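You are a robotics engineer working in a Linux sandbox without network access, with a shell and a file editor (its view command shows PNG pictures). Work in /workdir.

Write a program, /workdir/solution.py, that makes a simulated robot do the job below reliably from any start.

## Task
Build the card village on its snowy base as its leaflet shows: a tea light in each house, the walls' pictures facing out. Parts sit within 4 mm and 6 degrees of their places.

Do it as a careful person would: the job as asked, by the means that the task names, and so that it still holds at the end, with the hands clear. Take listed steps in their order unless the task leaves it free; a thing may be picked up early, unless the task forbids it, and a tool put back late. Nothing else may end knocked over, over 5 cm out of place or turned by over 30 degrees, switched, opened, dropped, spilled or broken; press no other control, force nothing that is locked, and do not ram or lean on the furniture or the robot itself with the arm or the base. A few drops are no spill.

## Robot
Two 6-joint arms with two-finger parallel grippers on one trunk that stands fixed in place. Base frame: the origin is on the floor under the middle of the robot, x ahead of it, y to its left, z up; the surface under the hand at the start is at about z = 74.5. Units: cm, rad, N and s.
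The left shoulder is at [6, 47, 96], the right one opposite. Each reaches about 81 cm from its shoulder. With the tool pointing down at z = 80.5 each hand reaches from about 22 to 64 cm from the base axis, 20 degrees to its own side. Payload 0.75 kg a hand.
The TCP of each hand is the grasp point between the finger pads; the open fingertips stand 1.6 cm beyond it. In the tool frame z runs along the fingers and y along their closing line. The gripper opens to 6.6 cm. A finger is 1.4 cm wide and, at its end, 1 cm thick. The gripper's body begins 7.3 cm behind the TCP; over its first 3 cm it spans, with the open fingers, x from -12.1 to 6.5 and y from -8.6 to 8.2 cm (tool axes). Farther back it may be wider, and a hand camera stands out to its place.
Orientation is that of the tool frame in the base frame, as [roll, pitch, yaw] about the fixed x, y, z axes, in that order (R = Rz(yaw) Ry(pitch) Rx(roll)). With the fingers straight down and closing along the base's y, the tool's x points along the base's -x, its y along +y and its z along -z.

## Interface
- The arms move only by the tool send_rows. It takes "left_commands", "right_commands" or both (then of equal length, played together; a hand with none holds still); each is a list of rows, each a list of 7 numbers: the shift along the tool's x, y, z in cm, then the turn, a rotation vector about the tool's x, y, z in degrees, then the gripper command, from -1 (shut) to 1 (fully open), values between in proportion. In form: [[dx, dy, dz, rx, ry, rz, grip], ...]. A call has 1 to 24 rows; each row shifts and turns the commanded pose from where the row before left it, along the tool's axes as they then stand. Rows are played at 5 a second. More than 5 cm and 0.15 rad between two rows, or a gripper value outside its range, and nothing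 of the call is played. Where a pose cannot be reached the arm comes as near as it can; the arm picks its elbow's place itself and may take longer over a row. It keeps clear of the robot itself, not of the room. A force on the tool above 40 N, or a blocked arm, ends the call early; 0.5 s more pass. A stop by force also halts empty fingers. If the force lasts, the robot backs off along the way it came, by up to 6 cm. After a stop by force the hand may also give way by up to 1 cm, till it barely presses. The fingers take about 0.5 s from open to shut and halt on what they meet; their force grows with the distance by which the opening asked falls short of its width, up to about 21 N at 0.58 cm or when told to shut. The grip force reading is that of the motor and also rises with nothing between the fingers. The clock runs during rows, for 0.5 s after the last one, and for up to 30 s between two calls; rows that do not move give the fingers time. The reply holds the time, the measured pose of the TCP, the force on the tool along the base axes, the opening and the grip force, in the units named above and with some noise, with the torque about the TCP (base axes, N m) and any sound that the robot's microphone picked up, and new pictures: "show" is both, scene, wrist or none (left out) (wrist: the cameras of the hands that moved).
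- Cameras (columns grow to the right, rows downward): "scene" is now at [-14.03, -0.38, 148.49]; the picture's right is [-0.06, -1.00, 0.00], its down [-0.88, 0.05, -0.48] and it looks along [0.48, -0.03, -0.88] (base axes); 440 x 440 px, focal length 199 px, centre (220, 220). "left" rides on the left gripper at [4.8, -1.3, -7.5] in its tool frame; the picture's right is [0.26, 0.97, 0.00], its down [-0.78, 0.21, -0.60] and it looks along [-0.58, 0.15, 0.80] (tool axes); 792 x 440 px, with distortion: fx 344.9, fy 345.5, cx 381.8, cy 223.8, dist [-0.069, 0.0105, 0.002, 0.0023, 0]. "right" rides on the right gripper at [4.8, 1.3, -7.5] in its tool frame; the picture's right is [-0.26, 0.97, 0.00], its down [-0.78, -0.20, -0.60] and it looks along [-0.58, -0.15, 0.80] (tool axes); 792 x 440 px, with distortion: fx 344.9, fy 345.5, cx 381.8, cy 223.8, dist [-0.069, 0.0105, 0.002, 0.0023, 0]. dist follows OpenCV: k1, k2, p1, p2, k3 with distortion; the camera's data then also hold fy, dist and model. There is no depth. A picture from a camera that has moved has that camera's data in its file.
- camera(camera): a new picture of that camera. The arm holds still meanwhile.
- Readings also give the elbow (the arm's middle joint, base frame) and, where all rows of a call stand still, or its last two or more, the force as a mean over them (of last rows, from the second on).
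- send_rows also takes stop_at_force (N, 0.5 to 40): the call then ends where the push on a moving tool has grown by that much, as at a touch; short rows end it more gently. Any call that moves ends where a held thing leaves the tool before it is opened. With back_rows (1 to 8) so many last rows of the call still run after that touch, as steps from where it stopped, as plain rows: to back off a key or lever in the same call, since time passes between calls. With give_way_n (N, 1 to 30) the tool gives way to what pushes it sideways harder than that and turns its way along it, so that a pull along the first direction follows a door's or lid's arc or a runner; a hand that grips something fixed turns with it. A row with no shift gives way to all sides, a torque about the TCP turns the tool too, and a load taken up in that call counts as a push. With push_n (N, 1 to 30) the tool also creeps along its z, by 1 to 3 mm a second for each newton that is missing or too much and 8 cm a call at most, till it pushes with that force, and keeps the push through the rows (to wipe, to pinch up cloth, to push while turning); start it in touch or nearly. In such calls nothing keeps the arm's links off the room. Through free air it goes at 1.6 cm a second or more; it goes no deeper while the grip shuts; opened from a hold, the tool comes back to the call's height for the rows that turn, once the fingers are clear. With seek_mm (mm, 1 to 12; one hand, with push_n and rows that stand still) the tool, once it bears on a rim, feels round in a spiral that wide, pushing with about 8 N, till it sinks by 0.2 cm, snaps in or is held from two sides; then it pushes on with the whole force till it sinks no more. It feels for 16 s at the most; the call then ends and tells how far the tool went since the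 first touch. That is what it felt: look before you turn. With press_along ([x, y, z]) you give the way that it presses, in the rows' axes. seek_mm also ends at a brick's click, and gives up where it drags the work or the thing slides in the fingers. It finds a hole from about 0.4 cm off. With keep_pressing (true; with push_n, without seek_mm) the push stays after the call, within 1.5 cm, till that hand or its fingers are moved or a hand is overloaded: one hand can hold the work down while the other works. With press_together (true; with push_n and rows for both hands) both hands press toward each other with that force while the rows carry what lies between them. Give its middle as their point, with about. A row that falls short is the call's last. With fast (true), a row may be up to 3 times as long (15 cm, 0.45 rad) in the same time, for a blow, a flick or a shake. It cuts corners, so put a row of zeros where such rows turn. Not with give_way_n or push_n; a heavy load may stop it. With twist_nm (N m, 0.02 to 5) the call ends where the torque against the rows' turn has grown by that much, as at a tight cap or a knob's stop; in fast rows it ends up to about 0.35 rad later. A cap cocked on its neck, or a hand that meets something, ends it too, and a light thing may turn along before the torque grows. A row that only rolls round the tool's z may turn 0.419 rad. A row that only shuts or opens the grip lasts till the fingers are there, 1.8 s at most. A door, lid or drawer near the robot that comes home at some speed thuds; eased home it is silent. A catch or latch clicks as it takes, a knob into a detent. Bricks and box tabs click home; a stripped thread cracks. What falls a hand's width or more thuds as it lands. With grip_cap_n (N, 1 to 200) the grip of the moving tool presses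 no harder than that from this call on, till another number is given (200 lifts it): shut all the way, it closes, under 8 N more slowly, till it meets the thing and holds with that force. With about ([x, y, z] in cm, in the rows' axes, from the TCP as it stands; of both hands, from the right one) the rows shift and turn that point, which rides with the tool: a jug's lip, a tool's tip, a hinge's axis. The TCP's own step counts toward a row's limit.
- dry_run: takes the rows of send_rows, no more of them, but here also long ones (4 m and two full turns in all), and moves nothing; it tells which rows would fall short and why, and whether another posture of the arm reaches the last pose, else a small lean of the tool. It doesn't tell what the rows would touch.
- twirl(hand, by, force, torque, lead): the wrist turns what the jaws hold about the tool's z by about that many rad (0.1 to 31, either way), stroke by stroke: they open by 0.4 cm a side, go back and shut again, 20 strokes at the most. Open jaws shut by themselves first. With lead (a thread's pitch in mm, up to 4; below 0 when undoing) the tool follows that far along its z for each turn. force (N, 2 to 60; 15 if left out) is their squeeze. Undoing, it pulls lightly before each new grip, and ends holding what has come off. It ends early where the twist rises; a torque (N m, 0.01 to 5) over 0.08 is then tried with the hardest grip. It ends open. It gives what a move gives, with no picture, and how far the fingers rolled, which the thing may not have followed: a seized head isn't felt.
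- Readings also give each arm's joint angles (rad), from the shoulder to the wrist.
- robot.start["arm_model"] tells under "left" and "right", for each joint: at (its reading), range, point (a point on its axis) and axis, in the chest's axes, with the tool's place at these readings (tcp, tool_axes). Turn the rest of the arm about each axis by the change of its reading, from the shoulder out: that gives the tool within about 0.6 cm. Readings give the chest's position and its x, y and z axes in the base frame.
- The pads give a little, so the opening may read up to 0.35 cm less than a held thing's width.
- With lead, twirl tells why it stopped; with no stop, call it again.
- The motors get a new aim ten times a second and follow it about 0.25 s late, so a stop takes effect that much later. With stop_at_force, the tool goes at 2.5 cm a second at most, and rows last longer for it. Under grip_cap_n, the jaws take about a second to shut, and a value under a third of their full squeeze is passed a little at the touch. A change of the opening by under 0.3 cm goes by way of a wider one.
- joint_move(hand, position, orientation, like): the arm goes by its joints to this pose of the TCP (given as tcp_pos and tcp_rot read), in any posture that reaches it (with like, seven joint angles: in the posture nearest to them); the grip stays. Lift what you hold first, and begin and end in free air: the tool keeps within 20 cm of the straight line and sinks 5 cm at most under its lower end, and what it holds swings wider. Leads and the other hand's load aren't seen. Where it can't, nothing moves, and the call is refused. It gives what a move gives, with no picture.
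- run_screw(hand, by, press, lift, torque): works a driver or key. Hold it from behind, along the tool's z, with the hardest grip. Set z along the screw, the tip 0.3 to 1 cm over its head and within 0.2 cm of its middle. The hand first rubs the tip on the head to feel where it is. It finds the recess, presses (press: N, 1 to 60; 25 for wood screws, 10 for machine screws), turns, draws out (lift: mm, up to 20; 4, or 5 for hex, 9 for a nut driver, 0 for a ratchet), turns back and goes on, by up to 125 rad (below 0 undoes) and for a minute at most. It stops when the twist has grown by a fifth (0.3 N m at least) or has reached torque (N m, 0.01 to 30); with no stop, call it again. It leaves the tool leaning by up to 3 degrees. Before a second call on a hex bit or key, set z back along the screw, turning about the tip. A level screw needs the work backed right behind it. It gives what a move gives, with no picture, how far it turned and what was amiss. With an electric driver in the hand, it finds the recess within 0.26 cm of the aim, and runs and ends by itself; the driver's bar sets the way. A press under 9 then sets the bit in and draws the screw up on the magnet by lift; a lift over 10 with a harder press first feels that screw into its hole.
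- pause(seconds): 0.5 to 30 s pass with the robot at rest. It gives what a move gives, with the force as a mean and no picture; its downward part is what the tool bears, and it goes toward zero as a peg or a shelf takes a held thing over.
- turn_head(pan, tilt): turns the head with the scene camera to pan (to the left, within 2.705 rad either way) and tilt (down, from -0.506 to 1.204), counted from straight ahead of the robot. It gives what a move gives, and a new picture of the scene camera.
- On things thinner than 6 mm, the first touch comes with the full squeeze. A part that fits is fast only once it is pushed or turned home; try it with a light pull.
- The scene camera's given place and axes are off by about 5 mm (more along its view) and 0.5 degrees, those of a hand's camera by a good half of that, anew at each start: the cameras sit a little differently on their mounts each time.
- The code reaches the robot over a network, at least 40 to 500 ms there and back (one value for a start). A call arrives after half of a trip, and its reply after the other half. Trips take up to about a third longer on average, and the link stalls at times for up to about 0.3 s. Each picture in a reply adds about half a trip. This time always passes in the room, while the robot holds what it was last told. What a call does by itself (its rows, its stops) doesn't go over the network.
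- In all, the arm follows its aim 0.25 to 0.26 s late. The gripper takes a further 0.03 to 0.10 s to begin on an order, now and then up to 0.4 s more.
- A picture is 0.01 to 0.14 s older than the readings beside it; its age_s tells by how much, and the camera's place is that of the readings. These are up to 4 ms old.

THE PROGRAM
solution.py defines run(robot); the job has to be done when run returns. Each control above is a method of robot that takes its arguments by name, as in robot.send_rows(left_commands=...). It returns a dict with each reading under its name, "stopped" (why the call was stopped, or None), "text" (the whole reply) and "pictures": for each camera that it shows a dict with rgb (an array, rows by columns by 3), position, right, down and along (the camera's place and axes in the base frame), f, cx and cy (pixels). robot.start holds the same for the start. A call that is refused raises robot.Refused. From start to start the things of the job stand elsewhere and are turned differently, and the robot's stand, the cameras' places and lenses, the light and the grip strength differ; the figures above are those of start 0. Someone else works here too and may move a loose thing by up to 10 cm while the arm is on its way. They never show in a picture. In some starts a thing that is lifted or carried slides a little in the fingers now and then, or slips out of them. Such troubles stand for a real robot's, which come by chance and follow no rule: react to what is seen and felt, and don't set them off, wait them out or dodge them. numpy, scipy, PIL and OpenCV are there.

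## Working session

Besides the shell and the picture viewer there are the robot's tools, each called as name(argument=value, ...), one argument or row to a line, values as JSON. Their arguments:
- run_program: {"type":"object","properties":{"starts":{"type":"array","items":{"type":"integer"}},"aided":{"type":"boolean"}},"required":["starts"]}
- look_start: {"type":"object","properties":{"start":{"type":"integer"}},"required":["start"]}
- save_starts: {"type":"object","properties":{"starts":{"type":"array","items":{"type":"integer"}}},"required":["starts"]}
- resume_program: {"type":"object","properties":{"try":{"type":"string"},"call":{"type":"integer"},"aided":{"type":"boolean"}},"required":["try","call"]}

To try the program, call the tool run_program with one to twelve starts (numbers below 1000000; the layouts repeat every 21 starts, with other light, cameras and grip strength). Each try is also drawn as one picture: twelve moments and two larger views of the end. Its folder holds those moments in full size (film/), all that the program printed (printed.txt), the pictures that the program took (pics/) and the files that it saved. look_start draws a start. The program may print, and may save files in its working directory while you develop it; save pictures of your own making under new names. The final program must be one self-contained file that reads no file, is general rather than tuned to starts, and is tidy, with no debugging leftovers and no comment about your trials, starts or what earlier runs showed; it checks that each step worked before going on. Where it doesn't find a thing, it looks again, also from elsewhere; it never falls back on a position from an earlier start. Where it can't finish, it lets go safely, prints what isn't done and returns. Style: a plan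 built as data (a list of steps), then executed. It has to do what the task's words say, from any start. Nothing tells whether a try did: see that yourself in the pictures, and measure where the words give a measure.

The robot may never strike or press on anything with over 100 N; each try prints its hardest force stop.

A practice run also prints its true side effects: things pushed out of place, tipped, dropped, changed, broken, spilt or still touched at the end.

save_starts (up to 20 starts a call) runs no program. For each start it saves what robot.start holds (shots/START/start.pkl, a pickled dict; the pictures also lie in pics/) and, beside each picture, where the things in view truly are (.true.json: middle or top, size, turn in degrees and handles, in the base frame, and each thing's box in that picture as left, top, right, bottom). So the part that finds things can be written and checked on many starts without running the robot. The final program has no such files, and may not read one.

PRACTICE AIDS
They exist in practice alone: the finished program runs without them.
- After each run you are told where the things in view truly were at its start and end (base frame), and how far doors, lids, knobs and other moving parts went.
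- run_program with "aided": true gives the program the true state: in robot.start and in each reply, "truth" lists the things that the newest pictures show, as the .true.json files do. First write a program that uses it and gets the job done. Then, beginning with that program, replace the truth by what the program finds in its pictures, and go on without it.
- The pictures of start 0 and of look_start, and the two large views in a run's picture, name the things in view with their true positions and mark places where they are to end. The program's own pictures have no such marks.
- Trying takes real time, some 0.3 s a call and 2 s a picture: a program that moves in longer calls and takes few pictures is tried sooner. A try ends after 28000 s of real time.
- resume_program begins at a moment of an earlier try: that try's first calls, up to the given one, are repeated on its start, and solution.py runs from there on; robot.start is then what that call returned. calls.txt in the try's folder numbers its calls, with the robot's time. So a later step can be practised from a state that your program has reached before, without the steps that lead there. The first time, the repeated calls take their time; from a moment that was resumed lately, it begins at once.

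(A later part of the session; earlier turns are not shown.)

```bash
cd /workdir; cat src/f_bench.py
```

```text
# ---------------------------------------------------------------- the bench: seeing and moving among the things

LEDGE = 18.8, 84.0      # front edge and top of the robot's own platform
ROBOT = np.vstack([box(LEDGE[:1], range(-60, 61), LEDGE[1:])]
                  + [shoulder(side) + box(range(-9, 10, 3), range(-9, 10, 3), range(-12, 7, 3)) for side in SIGN])
TABLETOP = box(range(27, 77, 3), range(-51, 52, 3), [TABLE + 1])


def headroom(points, floor):
    """How far points stay from a floor and from the robot's platform."""
    return min(points[:, 2].min() - floor, (points[:, ::2] - LEDGE).max(1).min())


def strides(a, b):
    """Postures on the straight way from one to another, so close that no part of the arm moves far between them."""
    return np.linspace(a, b, int(abs(b - a) @ (50, 50, 45, 15, 25, 10) / 2.5) + 2)[1:]


class Bench:
    """Keeps track of the things on the table and moves the hands among them."""

    def __init__(self, robot):
        self.robot = robot
        self.arms = [Arm(robot, side) for side in SIGN]
        self.lenses = dict(robot.start["pictures"])
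        self.balance = dict.fromkeys(self.lenses, np.ones(3))
        self.dice = np.random.default_rng(0)
        self.base = self.rack = None
        self.floor = TABLE + 12       # till the things are found, the hands stay above them all
        self.parts, self.clutter = [], np.zeros((0, 3))
        self.views, self.latest = [], []      # the pictures of the last search, and of the last look
        self.doubted = []                     # things that may have moved

    def other(self, arm):
        return self.arms[1 - self.arms.index(arm)]

    def holder(self, part):
        return next((arm for arm in self.arms if arm.held is part), None)

    @property
    def things(self):
        return [thing for thing in (self.base, self.rack) if thing] + self.parts

    @property
    def grounded(self):
        """The things that stand on the table itself."""
        return [self.base, self.rack] + [part for part in self.parts if part.place and not part.place.board]

    def riders(self, thing):
        """A thing and all that stands on it."""
        return [thing] + [part for part in self.parts if part.place and part.place.board is thing]

    # ---- room to move

    def obstacles(self, *ignored):
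        ignored += tuple(arm.held for arm in self.arms)
        return np.vstack([ROBOT, self.clutter] + [apply(b.pose, b.shape.dots) for b in self.things if b not in ignored])

    def gauge(self, arm, ghosts=()):
        """A function that tells how much room an arm has in a posture, with its load."""
        other = self.other(arm)
        points = self.obstacles()
        neighbour = np.vstack([apply(b.pose, b.shape.dots) for b in (other.hand, other.forearm, other.held, *ghosts) if b])

        def room(q):
            frames = arm.frames(q)
            moving = [(arm.hand.shape, frames[-1]), (arm.forearm.shape, frames[3])]
            if arm.held:
                moving.append((arm.held.shape, frames[-1] @ arm.hold))
            corners = np.vstack([apply(pose, shape.corners) for shape, pose in moving])
            gaps = [min(shape.gap(pose, points), shape.gap(pose, neighbour) - 1.5) for shape, pose in moving]
            return min(*gaps, headroom(corners, self.floor))
        return room

    def detour(self, arm, q, size):
        """A posture near another, mostly above it and toward the shoulder; None if the one drawn is out of reach."""
        pose = arm.tool(q)
        home = unit((shoulder(arm.side) - pose[:3, 3]) * (1, 1, 0))
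        move = size * (self.dice.uniform(0.2, 1) * Z + self.dice.uniform(-0.1, 0.7) * home + self.dice.normal(0, 0.15, 3))
        via = arm.posture(shift(*move) @ pose, 0.2)
        return via if via is not None and abs(via - q).max() < 2 else None

    def clear_way(self, arm, goal):
        """The postures between which an arm can go straight, to get to a goal. Ways are grown from both ends till they meet."""
        room = self.gauge(arm)
        ends = [(arm.tool(q), room(q)) for q in (arm.q, goal)]

        def clear(a, b, care):
            for q in np.roll(strides(a, b)[::-1], 3, axis=0):
                wanted = min(gap - 0.3 + 0.2 * care ** 2 * np.dot(apart(arm.tool(q), end), (1, 0.1)) for end, gap in ends)
                if room(q) < min(wanted, 2.2 * care):
                    return False
            return True
        if clear(arm.q, goal, 1):
            return [arm.q, goal]
        trees = [[arm.q]], [[goal]]
        for attempt in range(300):
            own, others, care = trees[attempt % 2], trees[1 - attempt % 2], 1 - attempt / 600
            way = own[self.dice.integers(len(own)) * (attempt % 6 > 3)]
            via = self.detour(arm, way[-1], self.dice.uniform(5, min(8 + attempt / 3, 20)))
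            if via is not None and clear(way[-1], via, care):
                own.append(way + [via])
                for other in others[:1] + others[1:][-3:]:
                    if clear(via, other[-1], care):
                        return (own[-1] + other[::-1])[::-1 if attempt % 2 else 1]
        raise NoWay(f"no clear way for the {arm.side} hand")

    def travel(self, arm, goal):
        """Takes an arm to a posture, starting and stopping gently."""
        arm.trim = np.eye(4)
        arm.refresh()
        way = self.clear_way(arm, goal)
        stops = np.vstack([arm.q] + list(map(strides, way, way[1:])))
        times = (1 - np.cos(np.linspace(0, np.pi, int(len(stops) * 0.7) + 4)[1:])) / 2 * (len(stops) - 1)
        arm.follow(np.transpose([np.interp(times, range(len(stops)), column) for column in stops.T]))

    def visit_one(self, arm, postures):
        """Takes an arm to the first of some viewing postures that it can get to."""
        for q in postures[:3]:
            with contextlib.suppress(NoWay):
                return self.travel(arm, q)
        raise NoWay(f"the {arm.side} hand has no place to look from")

    def park(self, arm):
        goal = arm.posture(shift(27, 33 * SIGN[arm.side], 104) @ turn(Z, -25 * SIGN[arm.side]) @ DOWN)
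        if abs(goal - arm.q).max() > 0.15:
            self.travel(arm, goal)
        if not arm.held and arm.grip < OPEN:
            arm.jaws(OPEN)

    # ---- seeing

    def imagine(self, arm, q):
        """The view that an arm's camera has in a posture."""
        hand = Body(arm.hand.name, arm.tool(q), arm.hand.shape)
        others = [Body(b.name, b.pose, b.shape) for b in (self.other(arm).hand, self.other(arm).forearm)]
        return View(self.lenses[arm.side], hand, arm.mounting, self.balance[arm.side], [hand] + others)

    def shoot(self, *arms):
        """New pictures from hands that stand still."""
        reply = self.robot.send_rows(show="wrist", **{arm.side + "_commands": [arm.row(np.zeros(6))] for arm in arms})
        self.lenses.update(reply["pictures"])
        for arm in self.arms:
            arm.read(reply)
        return [self.imagine(arm, arm.q) for arm in arms]

    def viewpoints(self, arm, target, distances, elevations, count, ghosts=()):
        """Postures, well clear of everything, from which an arm's camera looks at a point."""
        draws = self.dice.uniform(*np.transpose([(0, 360), elevations, (0, 360), distances]), (4000, 4))
        cameras = np.tile(shift(*target), (len(draws), 1, 1))
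        cameras[:, :3, :3] = Rotation.from_euler("ZYZ", draws[:, :3] + (0, 90, 0), degrees=True).as_matrix()
        cameras[:, :3, 3] -= cameras[:, :3, 2] * draws[:, 3:]
        q, ease = arm.postures(cameras @ turn(X, -16) @ inverse(arm.mounting))
        room = self.gauge(arm, ghosts)
        easy = q[(ease > 0.45) & (abs(q[:, 3]) < 1.7) & (abs(q[:, 5]) < 2.6)][:8 * count]
        return list(itertools.islice((posture for posture in easy if room(posture) > 2.4), count))

    def rebalance(self, view, name, points, colour):
        """Sets a camera's colour balance by points that mostly have a known colour."""
        points = points[view.sees(points, self.parts)]
        if len(points) >= 5:
            seen = np.percentile(view.colours(view.pixels(points)[None])[0], 60, axis=0)
            view.balance = self.balance[name] = view.balance * colour / seen
            del view.image

    def whiten(self, view, name):
        spots = self.base.shape.patches
        self.rebalance(view, name, apply(self.base.pose, spots[(spots[:, 6:9] == WHITE).all(1), :3]), WHITE)

    def calibrate(self, arm, wanted=6):
        """Looks at the base from several sides, to learn where the arm truly is at its readings."""
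        known = np.diag(Arm.DOUBT ** -2.0)
        arm.errors, arm.sightings = np.zeros(15), []
        for _ in range(2 * wanted):
            if len(arm.sightings) >= wanted:
                return
            first = not arm.sightings
            places = self.viewpoints(arm, self.base.pose[:3, 3] + (2, 3 * SIGN[arm.side], 0),
                                     (30, 36) if first else (22, 34), (55, 85) if first else (35, 85), 40)
            gains = []
            for q in places:
                J = np.c_[jacobian(arm.side, q), np.r_[arm.tool(q)[:3, :3].T, np.zeros((3, 3))], adjoint(arm.mounting)]
                gains.append(J.T @ (J / spread(0.06, 0.12)[:, None] ** 2))
            best = int(np.argmax([np.linalg.slogdet(known + gain)[1] for gain in gains]))
            self.travel(arm, places[best])
            view, = self.shoot(arm)
            guess = view.body.pose
            if first:
                self.rebalance(view, arm.side, TABLETOP, WOOD)
            across, down = slide(view, self.things, self.parts, 64 if len(arm.sightings) < 2 else 24) / view.focal
            view.body.pose = view.pose @ spin([down, -across, 0]) @ inverse(view.mounting)
            ties = [Tie(view.body, guess, (1.5, 6))] + [self.tie(thing, 0.5) for thing in self.things if thing is not self.base]
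            sets, _ = fit([view], self.things, self.things, ties, (16, 10, 6, 4, 2.5, 1.5))
            good, total = support(sets, self.base)
            self.note("calibrate", arm.side, good, total, apart(guess, view.body.pose), sets=sets)
            if good > max(150, 0.5 * total):
                self.whiten(view, arm.side)
                known = known + gains[best]
                self.views.append(view)
                arm.sightings.append((arm.q, view.pose))
                misfit = arm.calibrate()
                self.note("misfit", misfit)
                if misfit > 0.5:
                    break
        raise Trouble(f"the {arm.side} camera does not find the base where it was")

    def tie(self, thing, doubt):
        """What is known of where a thing stands before a picture is taken."""
        place = getattr(thing, "place", None)
        if place and place.board:
            return Tie(thing, place.offset, (0.08, 0.03, 0.05, 1.5, 0.3, 0.3), place.board)
        level = TABLE if place else TABLE + BOARD
        return Tie(thing, shift(*thing.pose[:2, 3], level) @ turn(Z, yaw(thing.pose)),
                   (doubt, doubt, 0.02, 0.05, 0.05, doubt * (12 if place else 3)))

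    def note(self, *words, sets=None):
        pass

    def doubt(self, sets):
        """Marks the things that the pictures should show, but don't."""
        for thing in self.grounded:
            good, total = support(sets, *self.riders(thing))
            if good < 0.2 * total - 6 and thing not in self.doubted:
                self.note("doubted", thing.name, good, total)
                self.doubted.append(thing)

    def look(self, *arms):
        """Takes pictures and corrects the hands, their loads and the things by them."""
        self.rack.shape = rack_shape(tuple((*place.offset[:2, 3], kind) for kind, _, place in rack_places(self.rack)
                                           if all(apart(place.pose, part.pose)[0] > 2 for part in self.parts)))
        views = self.latest = self.shoot(*arms)
        hands = {arm: view.body for arm, view in zip(arms, views)}
        ties = [Tie(hand, hand.pose, (0.12, 0.2)) for hand in hands.values()]
        for thing in self.things:
            arm = self.holder(thing)
            if arm:
                ties.append(Tie(thing, arm.hold if arm in hands else thing.pose, (0.3, 0.1, 0.3, 1.5, 3, 1.5), hands.get(arm)))
            else:
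                ties.append(self.tie(thing, 0.15))
        sets, _ = fit(views, self.things, self.things, ties, (8, 5, 3, 1.5))
        for arm, hand in hands.items():
            arm.trim = hand.pose @ inverse(arm.hand.pose) @ arm.trim
        for arm in self.arms:
            if arm.held:
                arm.hold = inverse(arm.tool(arm.q)) @ arm.held.pose
            arm.refresh()
        for part in self.grounded[2:]:
            part.place = on_table(part.pose)
        self.doubt(sets)
        return sets

    def watch(self, arm, part, pose, ghosts=()):
        """Takes an arm to where its camera sees a part at a pose well, past the ghosts of the other hand."""
        places = []
        for distances in ((17, 26), (24, 34), (32, 44), (42, 60)):
            if len(places) < 25:
                places += self.viewpoints(arm, apply(pose, part.shape.corners.mean(0) * 0.6), distances, (15, 65), 35, ghosts)
        edges = part.shape.edges[::3]
        points, normals = apply(pose, edges[:, :3]), edges[:, 6:9] @ pose[:3, :3].T
        contrast = np.where(likeness(edges[:, 9:12], np.array(KRAFT)) > 0.3, 0.35, 1)
        marks = np.vstack([apply(b.pose, b.shape.edges[::16, :3]) for b in self.things if b is not part])
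        marks = marks[np.linalg.norm(marks - pose[:3, 3], axis=1) < 16]
        blockers = [b for b in self.parts + list(ghosts[:1]) if b is not part]

        def worth(q):
            view = self.imagine(arm, q)
            view.arms = view.arms[:1 if ghosts else 3]
            seen, known = (view.sees(p, blockers, 15) for p in (points, marks))
            rays = view.pose[:3, 3] - points
            facing = np.clip((unit(rays) * normals).sum(1), 0, 0.6) * contrast
            return (seen * facing / np.linalg.norm(rays, axis=1)).sum() * min(known.sum() + 5, 30) / (1 + 0.05 * abs(q - arm.q).sum())
        self.visit_one(arm, sorted(places, key=worth, reverse=True))
```

```bash
cd /workdir; cat src/g_route.py
```

```text
# ---------------------------------------------------------------- grips, places and routes

Grip = collections.namedtuple("Grip", "pose width price")       # the tool in a part's frame
Visit = collections.namedtuple("Visit", "price place way")      # how a hand serves a place
Leg = collections.namedtuple("Leg", "arm grip pick put")
Move = collections.namedtuple("Move", "job part price")
SPARE = 1.3         # how much wider than a part the fingers open
HOVER = 0.45        # how far above the mouth of its place a part is lined up
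BACK = 5.0          # how far a hand stands back before it takes a part


@functools.lru_cache(None)
def grips(kind, colour):
    """The ways to hold a part, with the tool tilted about the line that the fingers close along."""
    found, eaves = [], EAVES.get(colour, 0)
    for tilt in range(-70, 71, 5):
        sine, tool = np.sin(tilt * DEG), turn(Y, -tilt)
        if kind == "light":
            choices = [(shift(0.5 * sine, 0, 0.6 + 0.7 * abs(sine)) @ tool @ shift(z=1.6), 3.8, 0),
                       (shift(0.4 * sine, 0, 1.95 + 0.7 * abs(sine)) @ tool @ shift(z=1.6), 0.9, 1.2)]
        elif kind == "roof":
            choices = [(turn(Z, side) @ shift(0.4 * sine, 0, tips + 0.3 * abs(sine)) @ tool @ shift(z=1.6), 1.7, 0)
                       for side, tips in ((0, 4.45), (90, 4.2))]
        else:
            spots = {"window": [(x, eaves - 0.4) for x in (-1.6, -0.8, 0, 1.5)], "short": [(0, 4.6)], "tall": [(0, 7.9)]}
            choices = [(shift(-np.sign(tilt) * x, 0, z) @ tool @ shift(z=back) @ turn(Z, flip), CARD, 0.1 * abs(x) + 0.5 * back)
                       for x, z in spots.get(kind, [(0, eaves + 1.5), (1.5, eaves + 0.6)])
                       for back in (0, 0.7) for flip in ((0, 180) if colour else (0,))]
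        found += [Grip(pose @ DOWN, width, price + (tilt / 70) ** 2) for pose, width, price in choices]
    return found


class Part(Body):
    """A piece of the village. Unless a hand holds it, it stands at a place; once that is the right one, it has a job."""

    def __init__(self, kind, colour, place):
        super().__init__(f"{colour} {kind}" if colour else kind, place.pose, part_shape(kind, colour))
        self.kind, self.colour, self.place, self.job = kind, colour, place, None

    @property
    def turns(self):
        """The turns about its upright that leave it looking the same."""
        return range(0, 360, 15 if self.kind == "light" else 360 if self.colour else 180)


class Place:
    """Where a part can stand, on a board or on the table, and the ways down to the mouth of that place."""

    def __init__(self, board, offset, slot=None, mouth=TAB, ways=None):
        self.board, self.offset, self.slot, self.mouth = board, offset, slot, mouth
        self.ways = ways or [[shift(z=max(mouth + 1.6, 2.6)), shift(z=mouth + HOVER)]]

    @property
    def pose(self):
        return self.board.pose @ self.offset if self.board else self.offset

    def turned(self, degrees):
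        T = turn(Z, degrees)
        return Place(self.board, self.offset @ T, self.slot, self.mouth, [[T.T @ stop @ T for stop in way] for way in self.ways])


def on_table(pose):
    return Place(None, shift(*pose[:2, 3], TABLE) @ turn(Z, yaw(pose)), mouth=0.3)


def rack_places(rack):
    """What stands in the rack at first, and where."""
    for y, (first, names) in RACK_ROWS.items():
        for index, name in enumerate(names.split(", ")):
            colour, _, kind = name.rpartition(" ")
            yield kind, colour or None, Place(rack, shift(first + RACK_PITCH * index, y, -TAB * (kind == "tall")), kind)


class Job:
    """One place of the leaflet that is to be filled."""

    def __init__(self, base, kind, house, side=0):
        self.kind, self.house, self.place = kind, house, village_place(base, kind, house, side)

    def takes(self, part):
        return part.kind == self.kind and part.colour in (None, self.house) and not part.job


def village_place(base, kind, house, side=0):
    """Where the leaflet puts a part."""
    plot, lawn, eaves = shift(*PLOTS[house]), shift(*LAWNS[house]), EAVES[house]
    if kind == "light":
        return Place(base, plot, mouth=0.4)
    if kind == "roof":
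        return Place(base, plot @ shift(z=eaves - 0.49), mouth=0.4, ways=[[shift(z=4.5), shift(z=0.4 + HOVER)]])
    if kind == "short":
        return Place(base, lawn, kind)
    if kind == "tall":
        return Place(base, lawn @ turn(Z, 90), mouth=6.0)
    # A window wall fits closely between the other two, so it goes in slantwise and is squared up inside.
    slantwise = [[shift(z=eaves + 3) @ turn(Z, slant), shift(0, 1.2, 3) @ turn(Z, slant), shift(0, 1.2, 3),
                  shift(z=3), shift(z=TAB + HOVER)] for slant in (-40, 40)]
    return Place(base, plot @ turn(Z, side) @ shift(y=-WALL_OFFSET), kind, TAB, slantwise if kind == "window" else None)


class Router(Bench):
    """Works out with which hand and grip each part gets from where it is to where it belongs."""

    def __init__(self, robot):
        super().__init__(robot)
        self.mishaps = []       # hand poses at which something has gone wrong
        self.rack_home = None

    def wariness(self, arm, pose):
        return sum(np.exp(-np.dot(apart(pose, bad), (0.3, 0.04)) ** 2) for culprit, bad in self.mishaps if culprit is arm)

    def visits(self, part, place, choices, points, only=None):
        """The best visit to a place for each arm and grip that can make one."""
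        poses, best = np.array([grip.pose for grip in choices]), {}
        points = points[np.linalg.norm(points - place.pose[:3, 3] - 12 * Z, axis=1) < 30]
        for arm, spot, way in itertools.product(self.arms, map(place.turned, part.turns), place.ways):
            tools = np.array([spot.pose @ poses, spot.pose @ poses @ shift(z=-BACK)] + [spot.pose @ stop @ poses for stop in way])
            q, ease = arm.postures(tools)
            ease, jump = ease.min(0), np.ptp(np.nan_to_num(q), axis=0).max(-1)
            for index in np.flatnonzero((ease > 0.26) & (jump < 1.6)):
                key, grip = (arm, index), choices[index]
                price = 4 * max(0.6 - ease[index], 0) ** 2 + self.wariness(arm, tools[0, index])
                if (only is not None and key not in only) or (key in best and best[key].price <= price):
                    continue
                gap = 9
                for stop, tool in enumerate(tools[:-1, index]):
                    hand = hand_shape(arm.side, grip.width + SPARE * (stop < 2))
                    gap = min(gap, hand.gap(tool, points), headroom(apply(tool, hand.corners), TABLE - 0.6))
                    if gap < 0.3:
                        break
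                else:
                    price += 1.5 * max(1.3 - gap, 0) ** 2
                    if key not in best or price < best[key].price:
                        best[key] = Visit(price, spot, way)
        return best

    def stations(self, part, points):
        """Free places where a part can be set down, to be taken up anew."""
        if part.kind in ("light", "roof"):
            spots = [on_table(self.base.pose @ shift(x, y) @ turn(Z, slant))
                     for x in (-22, -10, 0, 10, 22) for y in (-12, 0, 12) for slant in ((0, 45) if part.kind == "roof" else (0,))]
            return [spot for spot in spots if spot.pose[0, 3] > LEDGE[0] + 10 and part.shape.gap(spot.pose, points) > 0.9]
        slots = [place for _, _, place in rack_places(self.rack)]
        slots += [village_place(self.base, kind, house, side) for house in PLOTS for kind, side in WALL_SIDES + (("short", 0),)]
        others = self.obstacles(part, self.base, self.rack)
        return [slot.turned(flip) for slot in slots for flip in ((0, 180) if part.colour else (0,))
                if 0 <= TAB_WIDTH[slot.slot] - TAB_WIDTH[part.kind] < 1.3
                and part.shape.gap(slot.pose, others) > (-0.02 if slot.slot == part.kind else 0.35)
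                and all(apart(slot.pose, other.pose)[0] > 1 for other in self.parts if other is not part)]

    def routes(self, part, goal):
        """The price and the legs of the cheapest route with one leg, then with up to two, then three."""
        points, choices = self.obstacles(part), grips(part.kind, part.colour)

        def leg(picks, puts):
            prices = {key: 1 + choices[key[1]].price + picks[key].price + puts[key].price for key in picks if key in puts}
            if not prices:
                return np.inf, []
            key = min(prices, key=prices.get)
            return prices[key], [Leg(key[0], choices[key[1]], picks[key], puts[key])]

        def cheapest(*routes):
            return min(((sum(price for price, _ in legs), [leg for _, one in legs for leg in one]) for legs in routes),
                       key=lambda route: route[0])

        if part.place:
            first = self.visits(part, part.place, choices, points)
        else:
            arm = self.holder(part)
            first = {(arm, len(choices)): Visit(0, None, None)}
            choices = choices + [Grip(inverse(arm.hold), round(arm.opening, 1), 0)]
        last = self.visits(part, goal, choices, points)
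        stations = self.stations(part, points) if first and last else []
        best = leg(first, last)
        yield best
        stops = [self.visits(part, station, choices, points, {*first, *last}) for station in stations]
        starts, ends = [leg(first, stop) for stop in stops], [leg(stop, last) for stop in stops]
        best = cheapest([best], *zip(starts, ends))
        yield best
        stops = [self.visits(part, station, choices, points) for station in stations]
        yield cheapest([best], *((starts[i], leg(stops[i], stops[j]), ends[j])
                                 for i, j in itertools.permutations(range(len(stops)), 2) if starts[i][1] and ends[j][1]))

    def route(self, part, goal):
        """The price and the legs of a good route; the price is infinite if there is none."""
        for count, (price, legs) in enumerate(self.routes(part, goal)):
            if price < count + 2.3:
                break
        return price, legs

    @contextlib.contextmanager
    def supposing(self):
        """Lets things be moved in thought, and puts them back."""
        before = [(thing, vars(thing).copy()) for thing in self.things + self.arms]
        try:
            yield
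        finally:
            for thing, state in before:
                vars(thing).update(state)

    def stand(self, thing, pose):
        """Takes a thing, with all that is on it, to stand on the table at a pose."""
        for part in self.riders(thing)[1:]:
            part.pose = pose @ inverse(thing.pose) @ part.pose
        thing.pose = pose
        if isinstance(thing, Part):
            thing.place = on_table(pose)

    def schedule(self, jobs, patience):
        """An order for the jobs of one step in which each part has a route: a list of moves, or None."""
        if not jobs:
            return []
        parts = [arm.held for arm in self.arms if arm.held] or self.parts
        prices = {(job, part): self.route(part, job.place)[0] for job in jobs for part in parts if job.takes(part)}

        def with_twin(choice):
            rest = [min(price, 12) for (job, part), price in prices.items()
                    if job.takes(choice[1]) and job is not choice[0] and part is not choice[1]]
            return prices[choice] + 0.9 * sum(rest)
        for job, part in sorted((choice for choice in prices if prices[choice] < np.inf), key=with_twin):
            with self.supposing():
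                part.place, part.pose, part.job = job.place, job.place.pose, job
                for arm in self.arms:
                    arm.held = None
                moves = self.schedule([other for other in jobs if other is not job], patience)
            if moves is not None:
                return [Move(job, part, prices[job, part])] + moves
            if next(patience, None) is None:
                break
        return None

    def hardship(self, steps):
        """How hard the parts of these steps are to take up, with most weight on the first step."""
        total, gone = 0, []
        for jobs in steps:
            parts = [part for part in self.parts if any(job.takes(part) for job in jobs)]
            for part in parts:
                choices = grips(part.kind, part.colour)
                visits = self.visits(part, part.place, choices, self.obstacles(part, *gone))
                total += (1 if gone else 3) * min([3] + [visit.price + 0.2 * choices[index].price for (_, index), visit in visits.items()])
            gone += parts
        return total

    def handier_rack(self, steps):
        """Where the rack, hardly moved from its first place, makes the parts easier to take up; None if nowhere."""
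        points = self.obstacles(*self.riders(self.rack))
        least = min(0.7, self.rack.shape.gap(self.rack.pose, points))
        best, goal = self.hardship(steps) - 0.7, None
        for x, y, angle in itertools.product((0, -1.2, -2.4, -3.6), (-3, -1.5, 0, 1.5, 3), (-10, -5, -2.5, 0, 2.5, 5, 10)):
            pose = shift(x, y) @ self.rack_home @ turn(Z, angle)
            if np.hypot(x, y) < 3.95 and self.rack.shape.gap(pose, points) >= least:
                effort = np.dot(apart(self.rack.pose, pose), (0.08, 0.03))
                with self.supposing():
                    self.stand(self.rack, pose)
                    best, goal = min((best, goal), (self.hardship(steps) + effort, pose), key=lambda choice: choice[0])
        return goal
```

```bash
cd /workdir; cat src/h_survey.py src/i_build.py
```

```text
# ---------------------------------------------------------------- finding the things

LOOSE = ("light", "light", "roof", "roof")
YAWS = {"base": range(0, 360, 8), "rack": range(0, 360, 5), "roof": range(0, 180, 15), "light": [0]}


class Surveyor(Router):
    """Finds the things on the table, and finds them again when they have moved."""

    def overlook(self, pan=0.0):
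        """A new view from the head."""
        picture = self.robot.turn_head(pan=pan, tilt=1.0)["pictures"]["scene"]
        pose = shift(*picture["position"])
        pose[:3, :3] = Rotation.from_matrix(np.transpose([picture[axis] for axis in ("right", "down", "along")])).as_matrix()
        arms = [Body(b.name, b.pose, b.shape) for arm in self.arms for b in (arm.hand, arm.forearm)]
        return View(picture, Body("head", pose), np.eye(4), self.balance["scene"], arms)

    def stand(self, thing, pose):
        """Takes a thing, with all that is on it, to stand on the table at a pose."""
        for part in self.riders(thing)[1:]:
            part.pose = pose @ inverse(thing.pose) @ part.pose
        thing.pose = pose
        if isinstance(thing, Part):
            thing.place = on_table(pose)

    def find(self, thing, views, spots):
        """Searches pictures for a thing that stands on the table near one of some spots; tells whether it was found."""
        riders, before, pitch = self.riders(thing), thing.pose, 1.0 if thing.name == "light" else 1.5
        others = [other for other in self.things if other not in riders]
        grid = box(*(np.arange(low - 2, high + 2, pitch) for low, high in zip(spots.min(0)[:2], spots.max(0)[:2])),
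                   [TABLE if isinstance(thing, Part) else TABLE + BOARD])
        for other in others:
            grid = grid[~other.covers(grid, 0.5)]
        yaws, finds = YAWS[thing.name], []
        poses = steps(np.array([[*spot, 0, 0, angle * DEG] for spot in grid for angle in yaws]))
        for rating, pose in hunt(views, riders, poses, spread(pitch, pitch, 0, 0, 0, np.ptp(yaws[:2])), others):
            self.stand(thing, pose)
            sets, _ = fit(views, riders, riders + others, [self.tie(body, 1) for body in riders], (6, 4, 2.5, 1.5))
            good, total = support(sets, *riders)
            self.note("candidate", thing.name, rating, good, total, between(np.eye(4), thing.pose)[[0, 1, 5]] / (1, 1, DEG))
            if rating > 0.15 and good > max(30, 0.35 * total):
                finds.append((good * good / total, thing.pose))
        self.stand(thing, max(finds, key=lambda find: find[0])[1] if finds else before)
        return bool(finds)

    def scan(self, arm, spots):
        """Adds a view from where an arm's camera sees most of those spots that have been seen least."""
        def seen(view):
            return view.sees(spots, self.parts, 10) * np.minimum(35 / np.linalg.norm(spots - view.pose[:3, 3], axis=1), 1) ** 2
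        need = 0.25 ** sum(map(seen, self.views), np.zeros(len(spots)))
        odds = need * np.exp(-np.linalg.norm(spots - shoulder(arm.side), axis=1) / 20)
        places = [q for target in self.dice.choice(spots, 5, p=odds / odds.sum())
                  for q in self.viewpoints(arm, target, (24, 44), (45, 90), 10)]
        self.visit_one(arm, sorted(places, key=lambda q: -need @ seen(self.imagine(arm, q))))
        self.look(arm)
        self.views += self.latest

    def find_boards(self):
        """Finds the base and the rack from the head; returns the view that shows them."""
        for pan in (0.0, 0.4, -0.4):
            self.base, self.rack, self.parts = Body("base", np.eye(4), base_shape()), None, []
            view = self.overlook(pan)
            self.rebalance(view, "scene", TABLETOP, WOOD)
            if self.find(self.base, [view], TABLETOP):
                self.whiten(view, "scene")
                self.rack = Body("rack", np.eye(4), rack_shape())
                self.parts = [Part(*card) for card in rack_places(self.rack)]
                if self.find(self.rack, [view], TABLETOP):
                    return view
        raise Trouble("the base and the rack are not in sight")

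    def survey(self):
        """Finds everything, calibrates both arms and maps what else stands about."""
        for arm in self.arms:
            arm.anchor()
            self.park(arm)
        relief, missing = Relief(), list(LOOSE)
        self.views = [self.find_boards()]
        spots = TABLETOP[self.rack.covers(TABLETOP, 28) & (abs(TABLETOP[:, 1] - self.rack.pose[1, 3]) < 42)]

        def chart(views):
            for view in views:
                relief.carve(view, self.parts)
            self.clutter = relief.surface(self.things)
        chart(self.views)
        for arm in self.arms:
            self.calibrate(arm)
            chart(self.views)
            for _ in range(3):
                self.scan(arm, spots)
                chart(self.latest)
            self.park(arm)
        self.relief = relief; self.note("views")
        for arm in self.arms * 3:
            for kind in missing[:]:
                part = Part(kind, None, on_table(np.eye(4)))
                if self.find(part, self.views, spots):
                    self.parts.append(part)
                    missing.remove(kind)
            if not missing:
                break
            self.scan(arm, spots)
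            chart(self.latest)
            self.park(arm)
        chart([])
        self.floor = TABLE


# ---------------------------------------------------------------- taking and placing parts

AIM = {"light": (0.07, 0.07, 0.35, 1.5, 1.5, 6), "roof": (0.15, 0.12, 0.4, 2, 2, 1.5), "tall": (0.12, 0.12, 0.35, 1.2, 1.2, 2)}
AIM_CARD = (0.15, 0.08, 0.35, 1.2, 1.2, 1.2)


def sighted(sets, *bodies):
    good, total = support(sets, *bodies)
    return good >= max(12, 0.25 * total)


class Builder(Surveyor):
    """Takes parts up, sets them down and checks each step in its pictures."""

    def go(self, arm, pose):
        arm.trim = np.eye(4)
        q = arm.posture(pose, 0.15)
        if q is None:
            raise NoWay(f"the {arm.side} hand does not reach there")
        self.travel(arm, q)

    def grasp(self, part, arm, grip, place):
        """Shuts a hand on a part."""
        self.park(self.other(arm))
        part.place, part.pose = place, place.pose
        arm.jaws(grip.width + SPARE)
        self.go(arm, part.pose @ grip.pose @ shift(z=-BACK))
        sets = self.look(arm)
        self.note("before", part.name, support(sets, part), sets=sets)
        if not sighted(sets, part) and not (place.board and sighted(sets, *self.riders(place.board))):
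            raise Trouble(f"the {part.name} is not where it was")
        arm.line(part.pose @ grip.pose)
        if arm.settle(part.pose @ grip.pose, np.eye(4), (0.2, 0.1, 0.25, 0.8, 2, 0.8)) > 3:
            raise Trouble(f"the fingers do not get round the {part.name}")
        arm.jaws(0)
        self.note("shut", arm.opening, between(part.pose @ grip.pose, arm.hand.pose) / spread(1, 1))
        if abs(arm.opening - grip.width + 0.07) > 0.12 + 0.15 * grip.width:
            raise Trouble(f"the fingers missed the {part.name}")

    def take(self, part, leg):
        arm = leg.arm
        self.grasp(part, arm, leg.grip, leg.pick.place)
        arm.held, arm.hold, part.place, part.done = part, inverse(leg.grip.pose), None, False
        arm.line(shift(z=leg.pick.way[0][2, 3]) @ arm.hand.pose)

    def let_go(self, arm, width):
        arm.relax()
        arm.jaws(width + SPARE)
        arm.held = None
        arm.line(arm.hand.pose @ shift(z=-BACK))

    def sway(self, part, place):
        """The shift of a fir's slit by the lean of the half that stands in the base."""
        for half in self.riders(self.base)[1:]:
            if (part.kind, half.kind) == ("tall", "short") and apart(half.pose, place.pose)[0] < 1:
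                return shift(*(apply(half.pose, 6 * Z) - apply(place.pose, 6 * Z)))
        return np.eye(4)

    def check_load(self, arm, *eyes):
        """Sees how a part lies in the fingers."""
        sets = self.look(arm, *eyes)
        self.note("load", [support([s], arm.held) for s in sets], arm.opening, sets=sets)
        if not sighted(sets, arm.held):
            raise Trouble(f"the {arm.held.name} has slid in the fingers")

    def insert(self, arm, eye, place):
        """Lines a held part up with the mouth of its place and lowers it home, in several tries if need be."""
        part, bias = arm.held, np.zeros(2)

        def off():
            return between(place.pose, part.pose)[:3]
        for _ in range(8):
            left = arm.settle(self.sway(part, place) @ place.pose @ shift(*bias, place.mouth + 0.1), arm.hold,
                              AIM.get(part.kind, AIM_CARD), HOVER - 0.1)
            self.note("settled", left, between(place.pose, part.pose) / spread(1, 1))
            arm.sink(off()[2] - place.mouth + 0.35, upright=False)
            self.note("plunged", between(place.pose, part.pose) / spread(1, 1), arm.strain)
            if off()[2] < place.mouth - 0.15 or (abs(off()[:2]) < AIM.get(part.kind, AIM_CARD)[:2] * np.array(2.2)).all():
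                if off()[2] > 1.5:
                    arm.line(place.pose @ shift(z=0.4) @ inverse(arm.hold))
                    self.note("slid", between(place.pose, part.pose) / spread(1, 1), arm.strain)
                arm.sink(np.clip(off()[2] + 0.1, 0.1, 1))
                self.note("sunk", between(place.pose, part.pose) / spread(1, 1), arm.strain)
                if off()[2] > 0.15:
                    arm.wriggle()
                    self.note("wriggled", between(place.pose, part.pose) / spread(1, 1), arm.strain)
                self.check_load(arm, eye)
                self.note("in", between(place.pose, part.pose) / spread(1, 1))
                if off()[2] < (0.3 if place.slot else 0.2):
                    return
            bias = np.clip(bias - 0.2 * off()[:2], -0.15, 0.15)
            arm.line(place.pose @ shift(z=place.mouth + HOVER + 0.2) @ inverse(arm.hold))
            self.check_load(arm, eye)
        raise Trouble(f"the {part.name} does not go in")

    def put(self, part, leg):
        arm, eye, place, way = leg.arm, self.other(leg.arm), leg.put.place, leg.put.way

        def tool(stop):
            return place.pose @ stop @ inverse(arm.hold)
        self.park(eye)
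        self.go(arm, tool(way[0]))
        stops = [tool(stop) for stop in way[::-1]] + [tool(np.eye(4)), tool(np.eye(4)) @ shift(z=-BACK)]
        self.watch(eye, part, place.pose @ way[-1], [Body("", stop, arm.hand.shape) for stop in stops])
        self.check_load(arm, eye)
        self.note("hover", between(place.pose @ way[0], part.pose) / spread(1, 1), "hold", between(inverse(leg.grip.pose), arm.hold) / spread(1, 1))
        if len(way) > 2:
            arm.settle(place.pose @ way[0], arm.hold, (0.15, 0.15, 0.5, 2, 2, 3))
        for stop in way[1:]:
            arm.line(tool(stop))
            self.note("way", between(place.pose @ stop, part.pose) / spread(1, 1), arm.strain)
        if len(way) > 2:
            self.check_load(arm, eye)
        self.insert(arm, eye, place)
        part.place = place
        self.let_go(arm, leg.grip.width)
        sets = self.look(arm, eye, loose=[part])
        self.note("placed", support(sets, part), between(place.pose, part.pose) / spread(1, 1), sets=sets)

    def tow(self, goal):
        """Draws the rack a little way over the table, by a card near its middle."""
        change = goal @ inverse(self.rack.pose)
        cards = [part for part in self.parts if part.place.board is self.rack]
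        for part in sorted(cards, key=lambda card: abs(card.place.offset[0, 3]))[:4]:
            choices = grips(part.kind, part.colour)
            way = [[inverse(part.pose) @ change @ part.pose]]
            visits = self.visits(part, Place(self.rack, part.place.offset, ways=way), choices, self.obstacles(part))
            if visits:
                arm, index = min(visits, key=lambda key: visits[key].price + choices[key[1]].price)
                self.grasp(part, arm, choices[index], part.place)
                start = arm.hand.pose
                arm.line(change @ start, 0.3)
                moved = arm.hand.pose @ inverse(start) @ part.pose
                self.rack.pose = shift(*moved[:2, 3], TABLE + BOARD) @ turn(Z, yaw(moved)) @ inverse(part.place.offset)
                self.let_go(arm, CARD)
                for card in cards:
                    card.pose = card.place.pose
                sets = self.look(arm, loose=[self.rack], reaches=(16, 8, 5, 3, 1.5))
                self.note("towed", between(goal, self.rack.pose) / spread(1, 1), sets=sets)
                return
        raise Trouble("no hand can draw the rack")

    def deliver(self, part, goal):
        price, legs = self.route(part, goal)
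        if not legs:
            raise NoWay(f"no hand can take the {part.name} to its place")
        for leg in legs:
            self.note("LEG", part.name, leg.arm.side, between(DOWN, leg.grip.pose) / spread(1, 1), price)
            self.take(part, leg)
            self.put(part, leg)
        part.done = True
```

```bash
cd /workdir; cat dev/mk.sh dev/harness.py dev/aid.py dev/e16.py dev/e15.py dev/plan5.py dev/plan6.py dev/fake.py dev/dry.py dev/s3.py dev/sum.py dev/sh.py; du -sh runs; ls runs; df -h /workdir | tail -1
```

```text
#!/bin/bash
cd /workdir; cat src/*.py dev/harness.py dev/aid.py dev/$1.py > solution.py; python -m py_compile solution.py && echo ok


import pickle, time, os, io, resource, traceback
from PIL import Image
np.set_printoptions(suppress=True, precision=2, linewidth=200)
def overlay(edges, k=2):
    im = cv2.resize(np.clip(edges.view.image,0,255).astype(np.uint8), None, fx=k, fy=k, interpolation=cv2.INTER_CUBIC)
    e, _, pts = edges.errors(); px = edges.view.pixels(pts)
    for p, w, x in zip(px, edges.weight, e):
        c = (0,255,0) if w > 0 and abs(x) < 1 else (255,255,0) if w > 0 else (255,0,255)
        cv2.circle(im, tuple(int(round(v*16)) for v in (p+0.5)*k-0.5), 16, c, -1, cv2.LINE_AA, 4)
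    return im[::-1, ::-1] if edges.view.size[0] > 500 else im
CLOCK=dict(pic=0,move=0,t0=time.time()); MOVES=[]; LOG=[None]
def say(*w):
    if LOG[0] is None: LOG[0]=open('notes.txt','w')
    print(*w,file=LOG[0],flush=True)
class Spy:
    def __init__(s, robot, n=0): s.r, s.n, s.start, s.Refused, s.log, s.last = robot, n, robot.start, robot.Refused, [], robot.start
    def __getattr__(s, name):
        if name.startswith('__'): raise AttributeError(name)
        f = getattr(s.r, name)
        def g(**kw):
            t=time.time(); out = f(**kw); CLOCK['pic' if out.get('pictures') else 'move']+=time.time()-t; s.n += 1; s.last = out
            s.log.append((s.n, name, kw, {k: v for k, v in out.items() if k not in ('pictures', 'text')}))
            for l in out['text'].split('\n'):
                if not l.startswith(('left_', 'right_', 'clock', 'chest', 'head pan')) and 'joints allow' not in l and l.strip() and name != 'camera' and name != 'turn_head': say('   !', s.n, l[:200])
            return out
        return g
def fmt(w):
    if isinstance(w, (tuple, list, np.ndarray)):
        if len(w) and isinstance(w[0], (tuple, list)): return ' '.join(map(fmt,w))
        try: return '[' + ' '.join(str(x) if isinstance(x,(int,np.integer)) else f'{float(x):.2f}' for x in w) + ']'
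        except Exception: return str(w)
    return f'{w:.2f}' if isinstance(w, (float, np.floating)) else str(w)
def note(self, *words, sets=None):
    say(self.robot.n, *map(fmt, words))
    for i, e in enumerate(sets or []):
        Image.fromarray(np.ascontiguousarray(overlay(e))).save(f'o{self.robot.n:04d}_{i}.jpg', quality=85)
Bench.note = note
_play=Arm.play
def play(self, aims, **o):
    q,a=self.q,self.aim
    try: _play(self, aims, **o)
    finally: MOVES.append((self.robot.n,self.side,q,a,np.array(aims),self.q,self.lead.copy()))
Arm.play=play
PNG={}
class P(pickle.Pickler):
    def persistent_id(s, o):
        if isinstance(o, Spy): return 'robot'
        if isinstance(o, Shape): return 'shape'
        if isinstance(o, np.ndarray) and o.ndim==3 and o.size>300000:
            if o.dtype!=np.uint8: return 'shape'
            if id(o) not in PNG:
                if len(PNG)>40: PNG.pop(next(iter(PNG)))
                PNG[id(o)]=o,cv2.imencode('.png',o,[cv2.IMWRITE_PNG_COMPRESSION,1])[1].tobytes()
            return PNG[id(o)][1]
        if isinstance(o, type) and globals().get(o.__name__) is o and o.__module__ != 'builtins' and not hasattr(collections,o.__name__): return o.__name__
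def keep(b, name=None):
    with open(name or f'state{b.robot.n:04d}.pkl', 'wb') as f: P(f).dump(b)
def restore(path, robot):
    class U(pickle.Unpickler):
        def persistent_load(s, pid):
            if isinstance(pid,bytes): return cv2.imdecode(np.frombuffer(pid,np.uint8),1)
            return robot if pid == 'robot' else None if pid=='shape' else globals()[pid]
    b=U(open(path, 'rb')).load()
    if b.base: b.base.shape=base_shape()
    if b.rack: b.rack.shape=rack_shape()
    for p in b.parts: p.shape=part_shape(p.kind,p.colour)
    for a in b.arms: a.forearm.shape=forearm_shape(); a.refresh()
    for v in getattr(b,'views',[])+getattr(b,'latest',[]):
        v.__dict__.pop('image',None)
        for x in v.arms: x.shape=forearm_shape() if 'forearm' in x.name else hand_shape(x.name.split()[0],6.6)
    return b
_shoot=Bench.shoot
def shoot(self,*arms):
    views=_shoot(self,*arms); self.shot=arms; v,l,r=self.views,getattr(self,'latest',[]),getattr(self,'relief',None); self.views=self.latest=[]; self.relief=None
    keep(self,f'look{self.robot.n:04d}.pkl'); self.views,self.latest,self.relief=v,l,r; return views
Bench.shoot=shoot
def dump(b):
    print('calls',b.robot.n,'real',round(time.time()-CLOCK['t0']),'pic',round(CLOCK['pic']),'move',round(CLOCK['move']),'cpu',round(time.process_time()),'MB',resource.getrusage(0).ru_maxrss//1024)
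    pickle.dump(b.robot.log, open('log.pkl', 'wb')); pickle.dump(MOVES,open('moves.pkl','wb'))

def from_truth(b, truth, leaf=17):
    t=[t for t in truth if t['name']=='village base'][0]
    b.base=Body('base',shift(*t['centre'][:2],TABLE+BOARD)@turn(Z,t['yaw']),base_shape()); 
    g={t['size'][2]:np.array(t['centre'][:2]) for t in truth if t['name']=='gable wall'}
    d={t['size'][2]:np.array(t['centre'][:2]) for t in truth if t['name']=='door wall'}
    v=g[11.0]-d[11.0]; R=shift(*g[9.0],TABLE+BOARD)@turn(Z,np.degrees(np.arctan2(v[1],v[0])))@shift(3.15,-3.1)
    b.rack=Body('rack',R,rack_shape()); 
    b.parts=[Part(*x) for x in rack_places(b.rack)]
    for t in truth:
        if t['name'] in('snowy roof','battery tea light'):
            b.parts.append(Part('roof' if 'roof' in t['name'] else 'light',None,on_table(shift(*t['centre'][:2])@turn(Z,t['yaw']))))
    b.clutter=apply(R,[(u,leaf+h*0.35,h-1.4) for u in range(-26,22) for h in range(0,26)]+[(u,v,4) for u in range(-50,-32) for v in range(-22,5)])
LEAF=[17.5,18,17,17,14,16,21,15,16,11,20,12,15,11,12,12,19,18,19,14,15]

def run(robot):
    robot=Spy(robot); b=Builder(robot)
    try:
        b.survey()
    except Exception as e:
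        say(traceback.format_exc()); print(repr(e))
    finally:
        keep(b,'survey.pkl'); print([(p.name,p.pose[:2,3].round(1).tolist(),round(yaw(p.pose))) for p in b.things if p.name in YAWS],len(b.clutter)); dump(b)

STEPS=[[("light","red",0),("light","blue",0)],
 [(k,h,s) for h in PLOTS for k,s in WALL_SIDES if k!='window'],[(k,h,s) for h in PLOTS for k,s in WALL_SIDES if k=='window'],
 [("roof",h,0) for h in PLOTS],[("short",h,0) for h in PLOTS],[("tall",h,0) for h in PLOTS]]
HOUSE=['red','blue']
def layout(truth):
    import json
    c=[t for t in truth if t['name']=='village base'][0]['centre']
    for s in range(20):
        tr=[]
        for cam in ('scene','left','right'):
            for t in json.load(open(f'/workdir/shots/{s}/pics/000_{cam}.true.json'))['things']:
                if not any(t['centre']==u['centre'] for u in tr): tr.append(t)
        if np.linalg.norm(np.subtract(c,[t for t in tr if t['name']=='village base'][0]['centre']))<0.3: return s,tr
def experiment(b):
    for m in b.moves:
        if not m.part.done:
            b.deliver(m.part,m.job.place); keep(b); say('DONE',m.part.name,b.robot.n)
def run(robot):
    robot=Spy(robot); b=Builder(robot)
    try:
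        s,tr=layout(robot.start['truth'])
        for a in b.arms: a.anchor()
        for a in b.arms: b.park(a)
        from_truth(b,tr,LEAF[s]); b.floor=TABLE
        for a in b.arms: b.calibrate(a); b.park(a)
        b.moves=b.schedule([[Job(b.base,*j) for j in st if j[1]==HOUSE[s%2] or j[0] in ('short','tall')] for st in STEPS[1:]],iter(range(3)))
        say([(m.part.name,round(float(m.price),1)) for m in b.moves]); keep(b)
        experiment(b)
    except Exception as e:
        say(traceback.format_exc()); print(repr(e)); keep(b)
    finally: print([p.name for p in b.parts if p.done]); dump(b)
exec(open('dev/s6.py').read().split('if __name__')[0].replace("exec(open('dev/s4.py').read().split('","")) if 0 else None
exec(open('dev/s4.py').read().split('if __name__')[0])
def rechart(b):
    r=Relief()
    for v in b.views: r.carve(v,[p for p in b.parts if p.place.board])
    b.clutter=r.surface(b.things)
STEPS=[[("light","red",0),("light","blue",0)],
 [(k,h,s) for h in PLOTS for k,s in WALL_SIDES if k!='window'],[(k,h,s) for h in PLOTS for k,s in WALL_SIDES if k=='window'],
 [("roof",h,0) for h in PLOTS],[("short",h,0) for h in PLOTS],[("tall",h,0) for h in PLOTS]]
def tl(g): return round(np.degrees(np.arccos(-g.pose[2,2])))
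if __name__=='__main__':
  for r in sys.argv[1:]:
    b=restore(f'runs/{r}/survey.pkl',R()); rechart(b); b.views=[]; home=b.rack.pose
    for tow in (0,2,3.6):
        b.stand(b.rack,shift(-tow)@home); out=[]
        for p in b.parts:
            ch=grips(p.kind,p.colour); v=b.visits(p,p.place,ch,b.obstacles(p))
            if not v or min(x.price for x in v.values())>0.3: out.append(f"{p.name}({p.pose[0,3]:.0f},{p.pose[1,3]:.0f}):{min([x.price for x in v.values()]+[9]):.2f}")
        gaps=[(t.name,round(b.rack.shape.gap(b.rack.pose,apply(t.pose,t.shape.dots)),1)) for t in b.things if t not in b.riders(b.rack)]
        print(r,tow,out,[g for g in gaps if g[1]<1],flush=True)
exec(open('dev/plan5.py').read().split("if __name__=='__main__':\n  for r")[0])
for r in sys.argv[1:]:
    b=restore(f'runs/{r}/survey.pkl',R()); rechart(b); b.views=[]; b.rack_home=b.rack.pose; b.mishaps=[]; b.floor=TABLE
    for p in b.parts: p.job=None
    steps_=[[Job(b.base,*j) for j in st] for st in STEPS]; out=[]; t0=time.time()
    for i,jobs in enumerate(steps_):
        for k in range(3):
            moves=b.schedule(jobs,iter(range(4)))
            if moves is not None and all(b.route(m.part,m.job.place)[1][0].pick.price<1 for m in moves[:1]) and b.hardship([jobs])<5: break
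            t1=time.time(); h=b.hardship(steps_[i:]); g=b.handier_rack(steps_[i:])
            if g is None: out.append(f'NO TOW({time.time()-t1:.0f}s)'); break
            b.stand(b.rack,g); out.append(f'TOW{(g-b.rack_home)[:2,3].round(1)} {yaw(g)-yaw(b.rack_home):.0f} {h:.1f}>{b.hardship(steps_[i:]):.1f} ({time.time()-t1:.0f}s)')
        if moves is None: out.append('STUCK'); break
        for m in moves:
            price,legs=b.route(m.part,m.job.place)
            out.append(f"{m.job.house[0]}{m.job.kind[:2]}:"+'+'.join(l.arm.side[0]+str(tl(l.grip)) for l in legs)+f'({price:.1f})')
            p=m.part; p.job=m.job; p.place=m.job.place; p.pose=p.place.pose
    print(r,f'{time.time()-t0:.0f}s',*out,flush=True)
# kinematic stand-in, to catch plain errors before a try
exec(open('dev/layouts.py').read().split("if __name__=='__main__':\n    ims")[0])
class Fake:
    Refused=RuntimeError
    def __init__(s,n):
        s.start=pickle.load(open(f'shots/{n}/start.pkl','rb')); s.start['truth']=truth(n); s.T={k:rd(s.start,k) for k in SIGN}; s.w=dict.fromkeys(SIGN,6.6); s.o={}
    def reply(s):
        r=dict(s.start); r['text']=''; r['stopped']=None
        for k in SIGN: r[k+'_tcp_pos']=s.T[k][:3,3].tolist(); r[k+'_tcp_rot']=Rotation.from_matrix(s.T[k][:3,:3]).as_euler('xyz').tolist(); r[k+'_gripper_width']=s.w[k]
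        return r
    def joint_move(s,**k): return s.reply()
    def camera(s,**k): return s.reply()
    def turn_head(s,**k): return s.reply()
    def send_rows(s,**k):
        for side in SIGN:
            for row in k.get(side+'_commands',[]):
                assert np.linalg.norm(row[:3])<5 and np.linalg.norm(row[3:6])<8.59, row
                s.T[side]=s.T[side]@step(np.array(row[:6])*spread(1,1)); s.w[side]=(row[6]+1)*3.3 if row[6]>-1 else s.w[side]-1.35*s.o.get(side,1); s.o[side]=row[6]>-1
        return s.reply()
# run an experiment's run() on the kinematic stand-in
import os,sys; os.chdir('/workdir')
exec(open('dev/fake.py').read())
exec(open('dev/harness.py').read()); exec(open('dev/aid.py').read()); sighted=lambda *a: True; exec(open(sys.argv[1]).read())
F=Fake(int(sys.argv[2]))
Bench.look=lambda s,*a,**k: []; Arm.wriggle=lambda s: None; Bench.calibrate=lambda s,a: None
_i=Arm.__init__
def init(s,*a): _i(s,*a); s.lead*=0
Arm.__init__=init
_j=Arm.jaws
def jaws(s,o):
    if o==0: F.w[s.side]=B[0]; s.grip=B[0]; s.play([s.aim])
    else: _j(s,o)
Arm.jaws=jaws; B=[0]; _g=Builder.grasp
def grasp(s,part,arm,grip,place): B[0]=grip.width-0.07; _g(s,part,arm,grip,place)
Builder.grasp=grasp
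os.makedirs('tmp/d'+sys.argv[2],exist_ok=True); os.chdir('tmp/d'+sys.argv[2]); run(F)
exec(open('dev/fake.py').read()); exec(open('dev/harness.py').read()); exec(open('dev/e16.py').read())
Bench.calibrate=lambda s,a: None
F=Fake(int(sys.argv[1])); os.makedirs('tmp/d',exist_ok=True); os.chdir('tmp/d'); run(F)
import sys,re
for run in sys.argv[1:]:
    print('==',run); cur=''
    for l in open(f'runs/{run}/notes.txt'):
        w=l.split(); 
        if len(w)<2: continue
        nums=re.findall(r'\[([^\]]*)\]',l)
        if w[1]=='LEG': print(cur); cur=f"{w[0]} {' '.join(l.split('[')[0].split()[2:])}:"
        elif w[1]=='before': cur+=' b'+nums[0].replace(' ','/')
        elif w[1]=='load': cur+=' L'+'+'.join(n.replace(' ','/') for n in nums)
        elif w[1] in('plunged',): v=nums[0].split(); cur+=f' p({v[0]},{v[1]},{v[2]})'
        elif w[1]=='wriggled': cur+=' W'
        elif w[1]=='in': cur+=' in'+nums[0].split()[2]
        elif w[1]=='placed': cur+=' => '+nums[0].replace(' ','/')+' '+nums[1]
        elif w[0]=='!' or 'Trouble' in l or 'Error' in l or 'NoWay' in l or w[1] in ('TROUBLE','towed','found'): cur+='\n     '+l.strip()[:170]+'\n   '
    print(cur)
import sys, numpy as np
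from PIL import Image
# sh.py cols scale crop(x0,y0,x1,y1 or -) files...
cols, scale, crop, files = int(sys.argv[1]), float(sys.argv[2]), sys.argv[3], sys.argv[4:]
ims=[]
for f in files:
    im=Image.open(f).convert('RGB')
    if f.endswith(('left.png','right.png')): im=im.rotate(180).resize((1584,880),Image.LANCZOS)
    if crop!='-': im=im.crop(tuple(map(int,crop.split(','))))
    ims.append(im.resize((int(im.size[0]*scale),int(im.size[1]*scale)),Image.LANCZOS))
w,h=max(i.size[0] for i in ims),max(i.size[1] for i in ims)
W=Image.new('RGB',(cols*w,((len(ims)+cols-1)//cols)*h))
for i,im in enumerate(ims): W.paste(im,((i%cols)*w,(i//cols)*h))
W.save('/workdir/tmp/b.png')
2.5G	runs
002_start1
003_start0
004_start0
005_start0
006_start0
006_start1
006_start9
007_start0
008_start0
009_start0
010_start0
011_start0
012_start0
013_start0
014_start0
015_start0
016_start0
017_start5
017_start6
017_start7
017_start8
017_start9
018_start5
019_start11
019_start14
019_start36
019_start56
020_start0
020_start1
020_start10
020_start12
020_start16
020_start17
020_start2
020_start3
/dev/vda        252G  4.6G   77G   6% /
```

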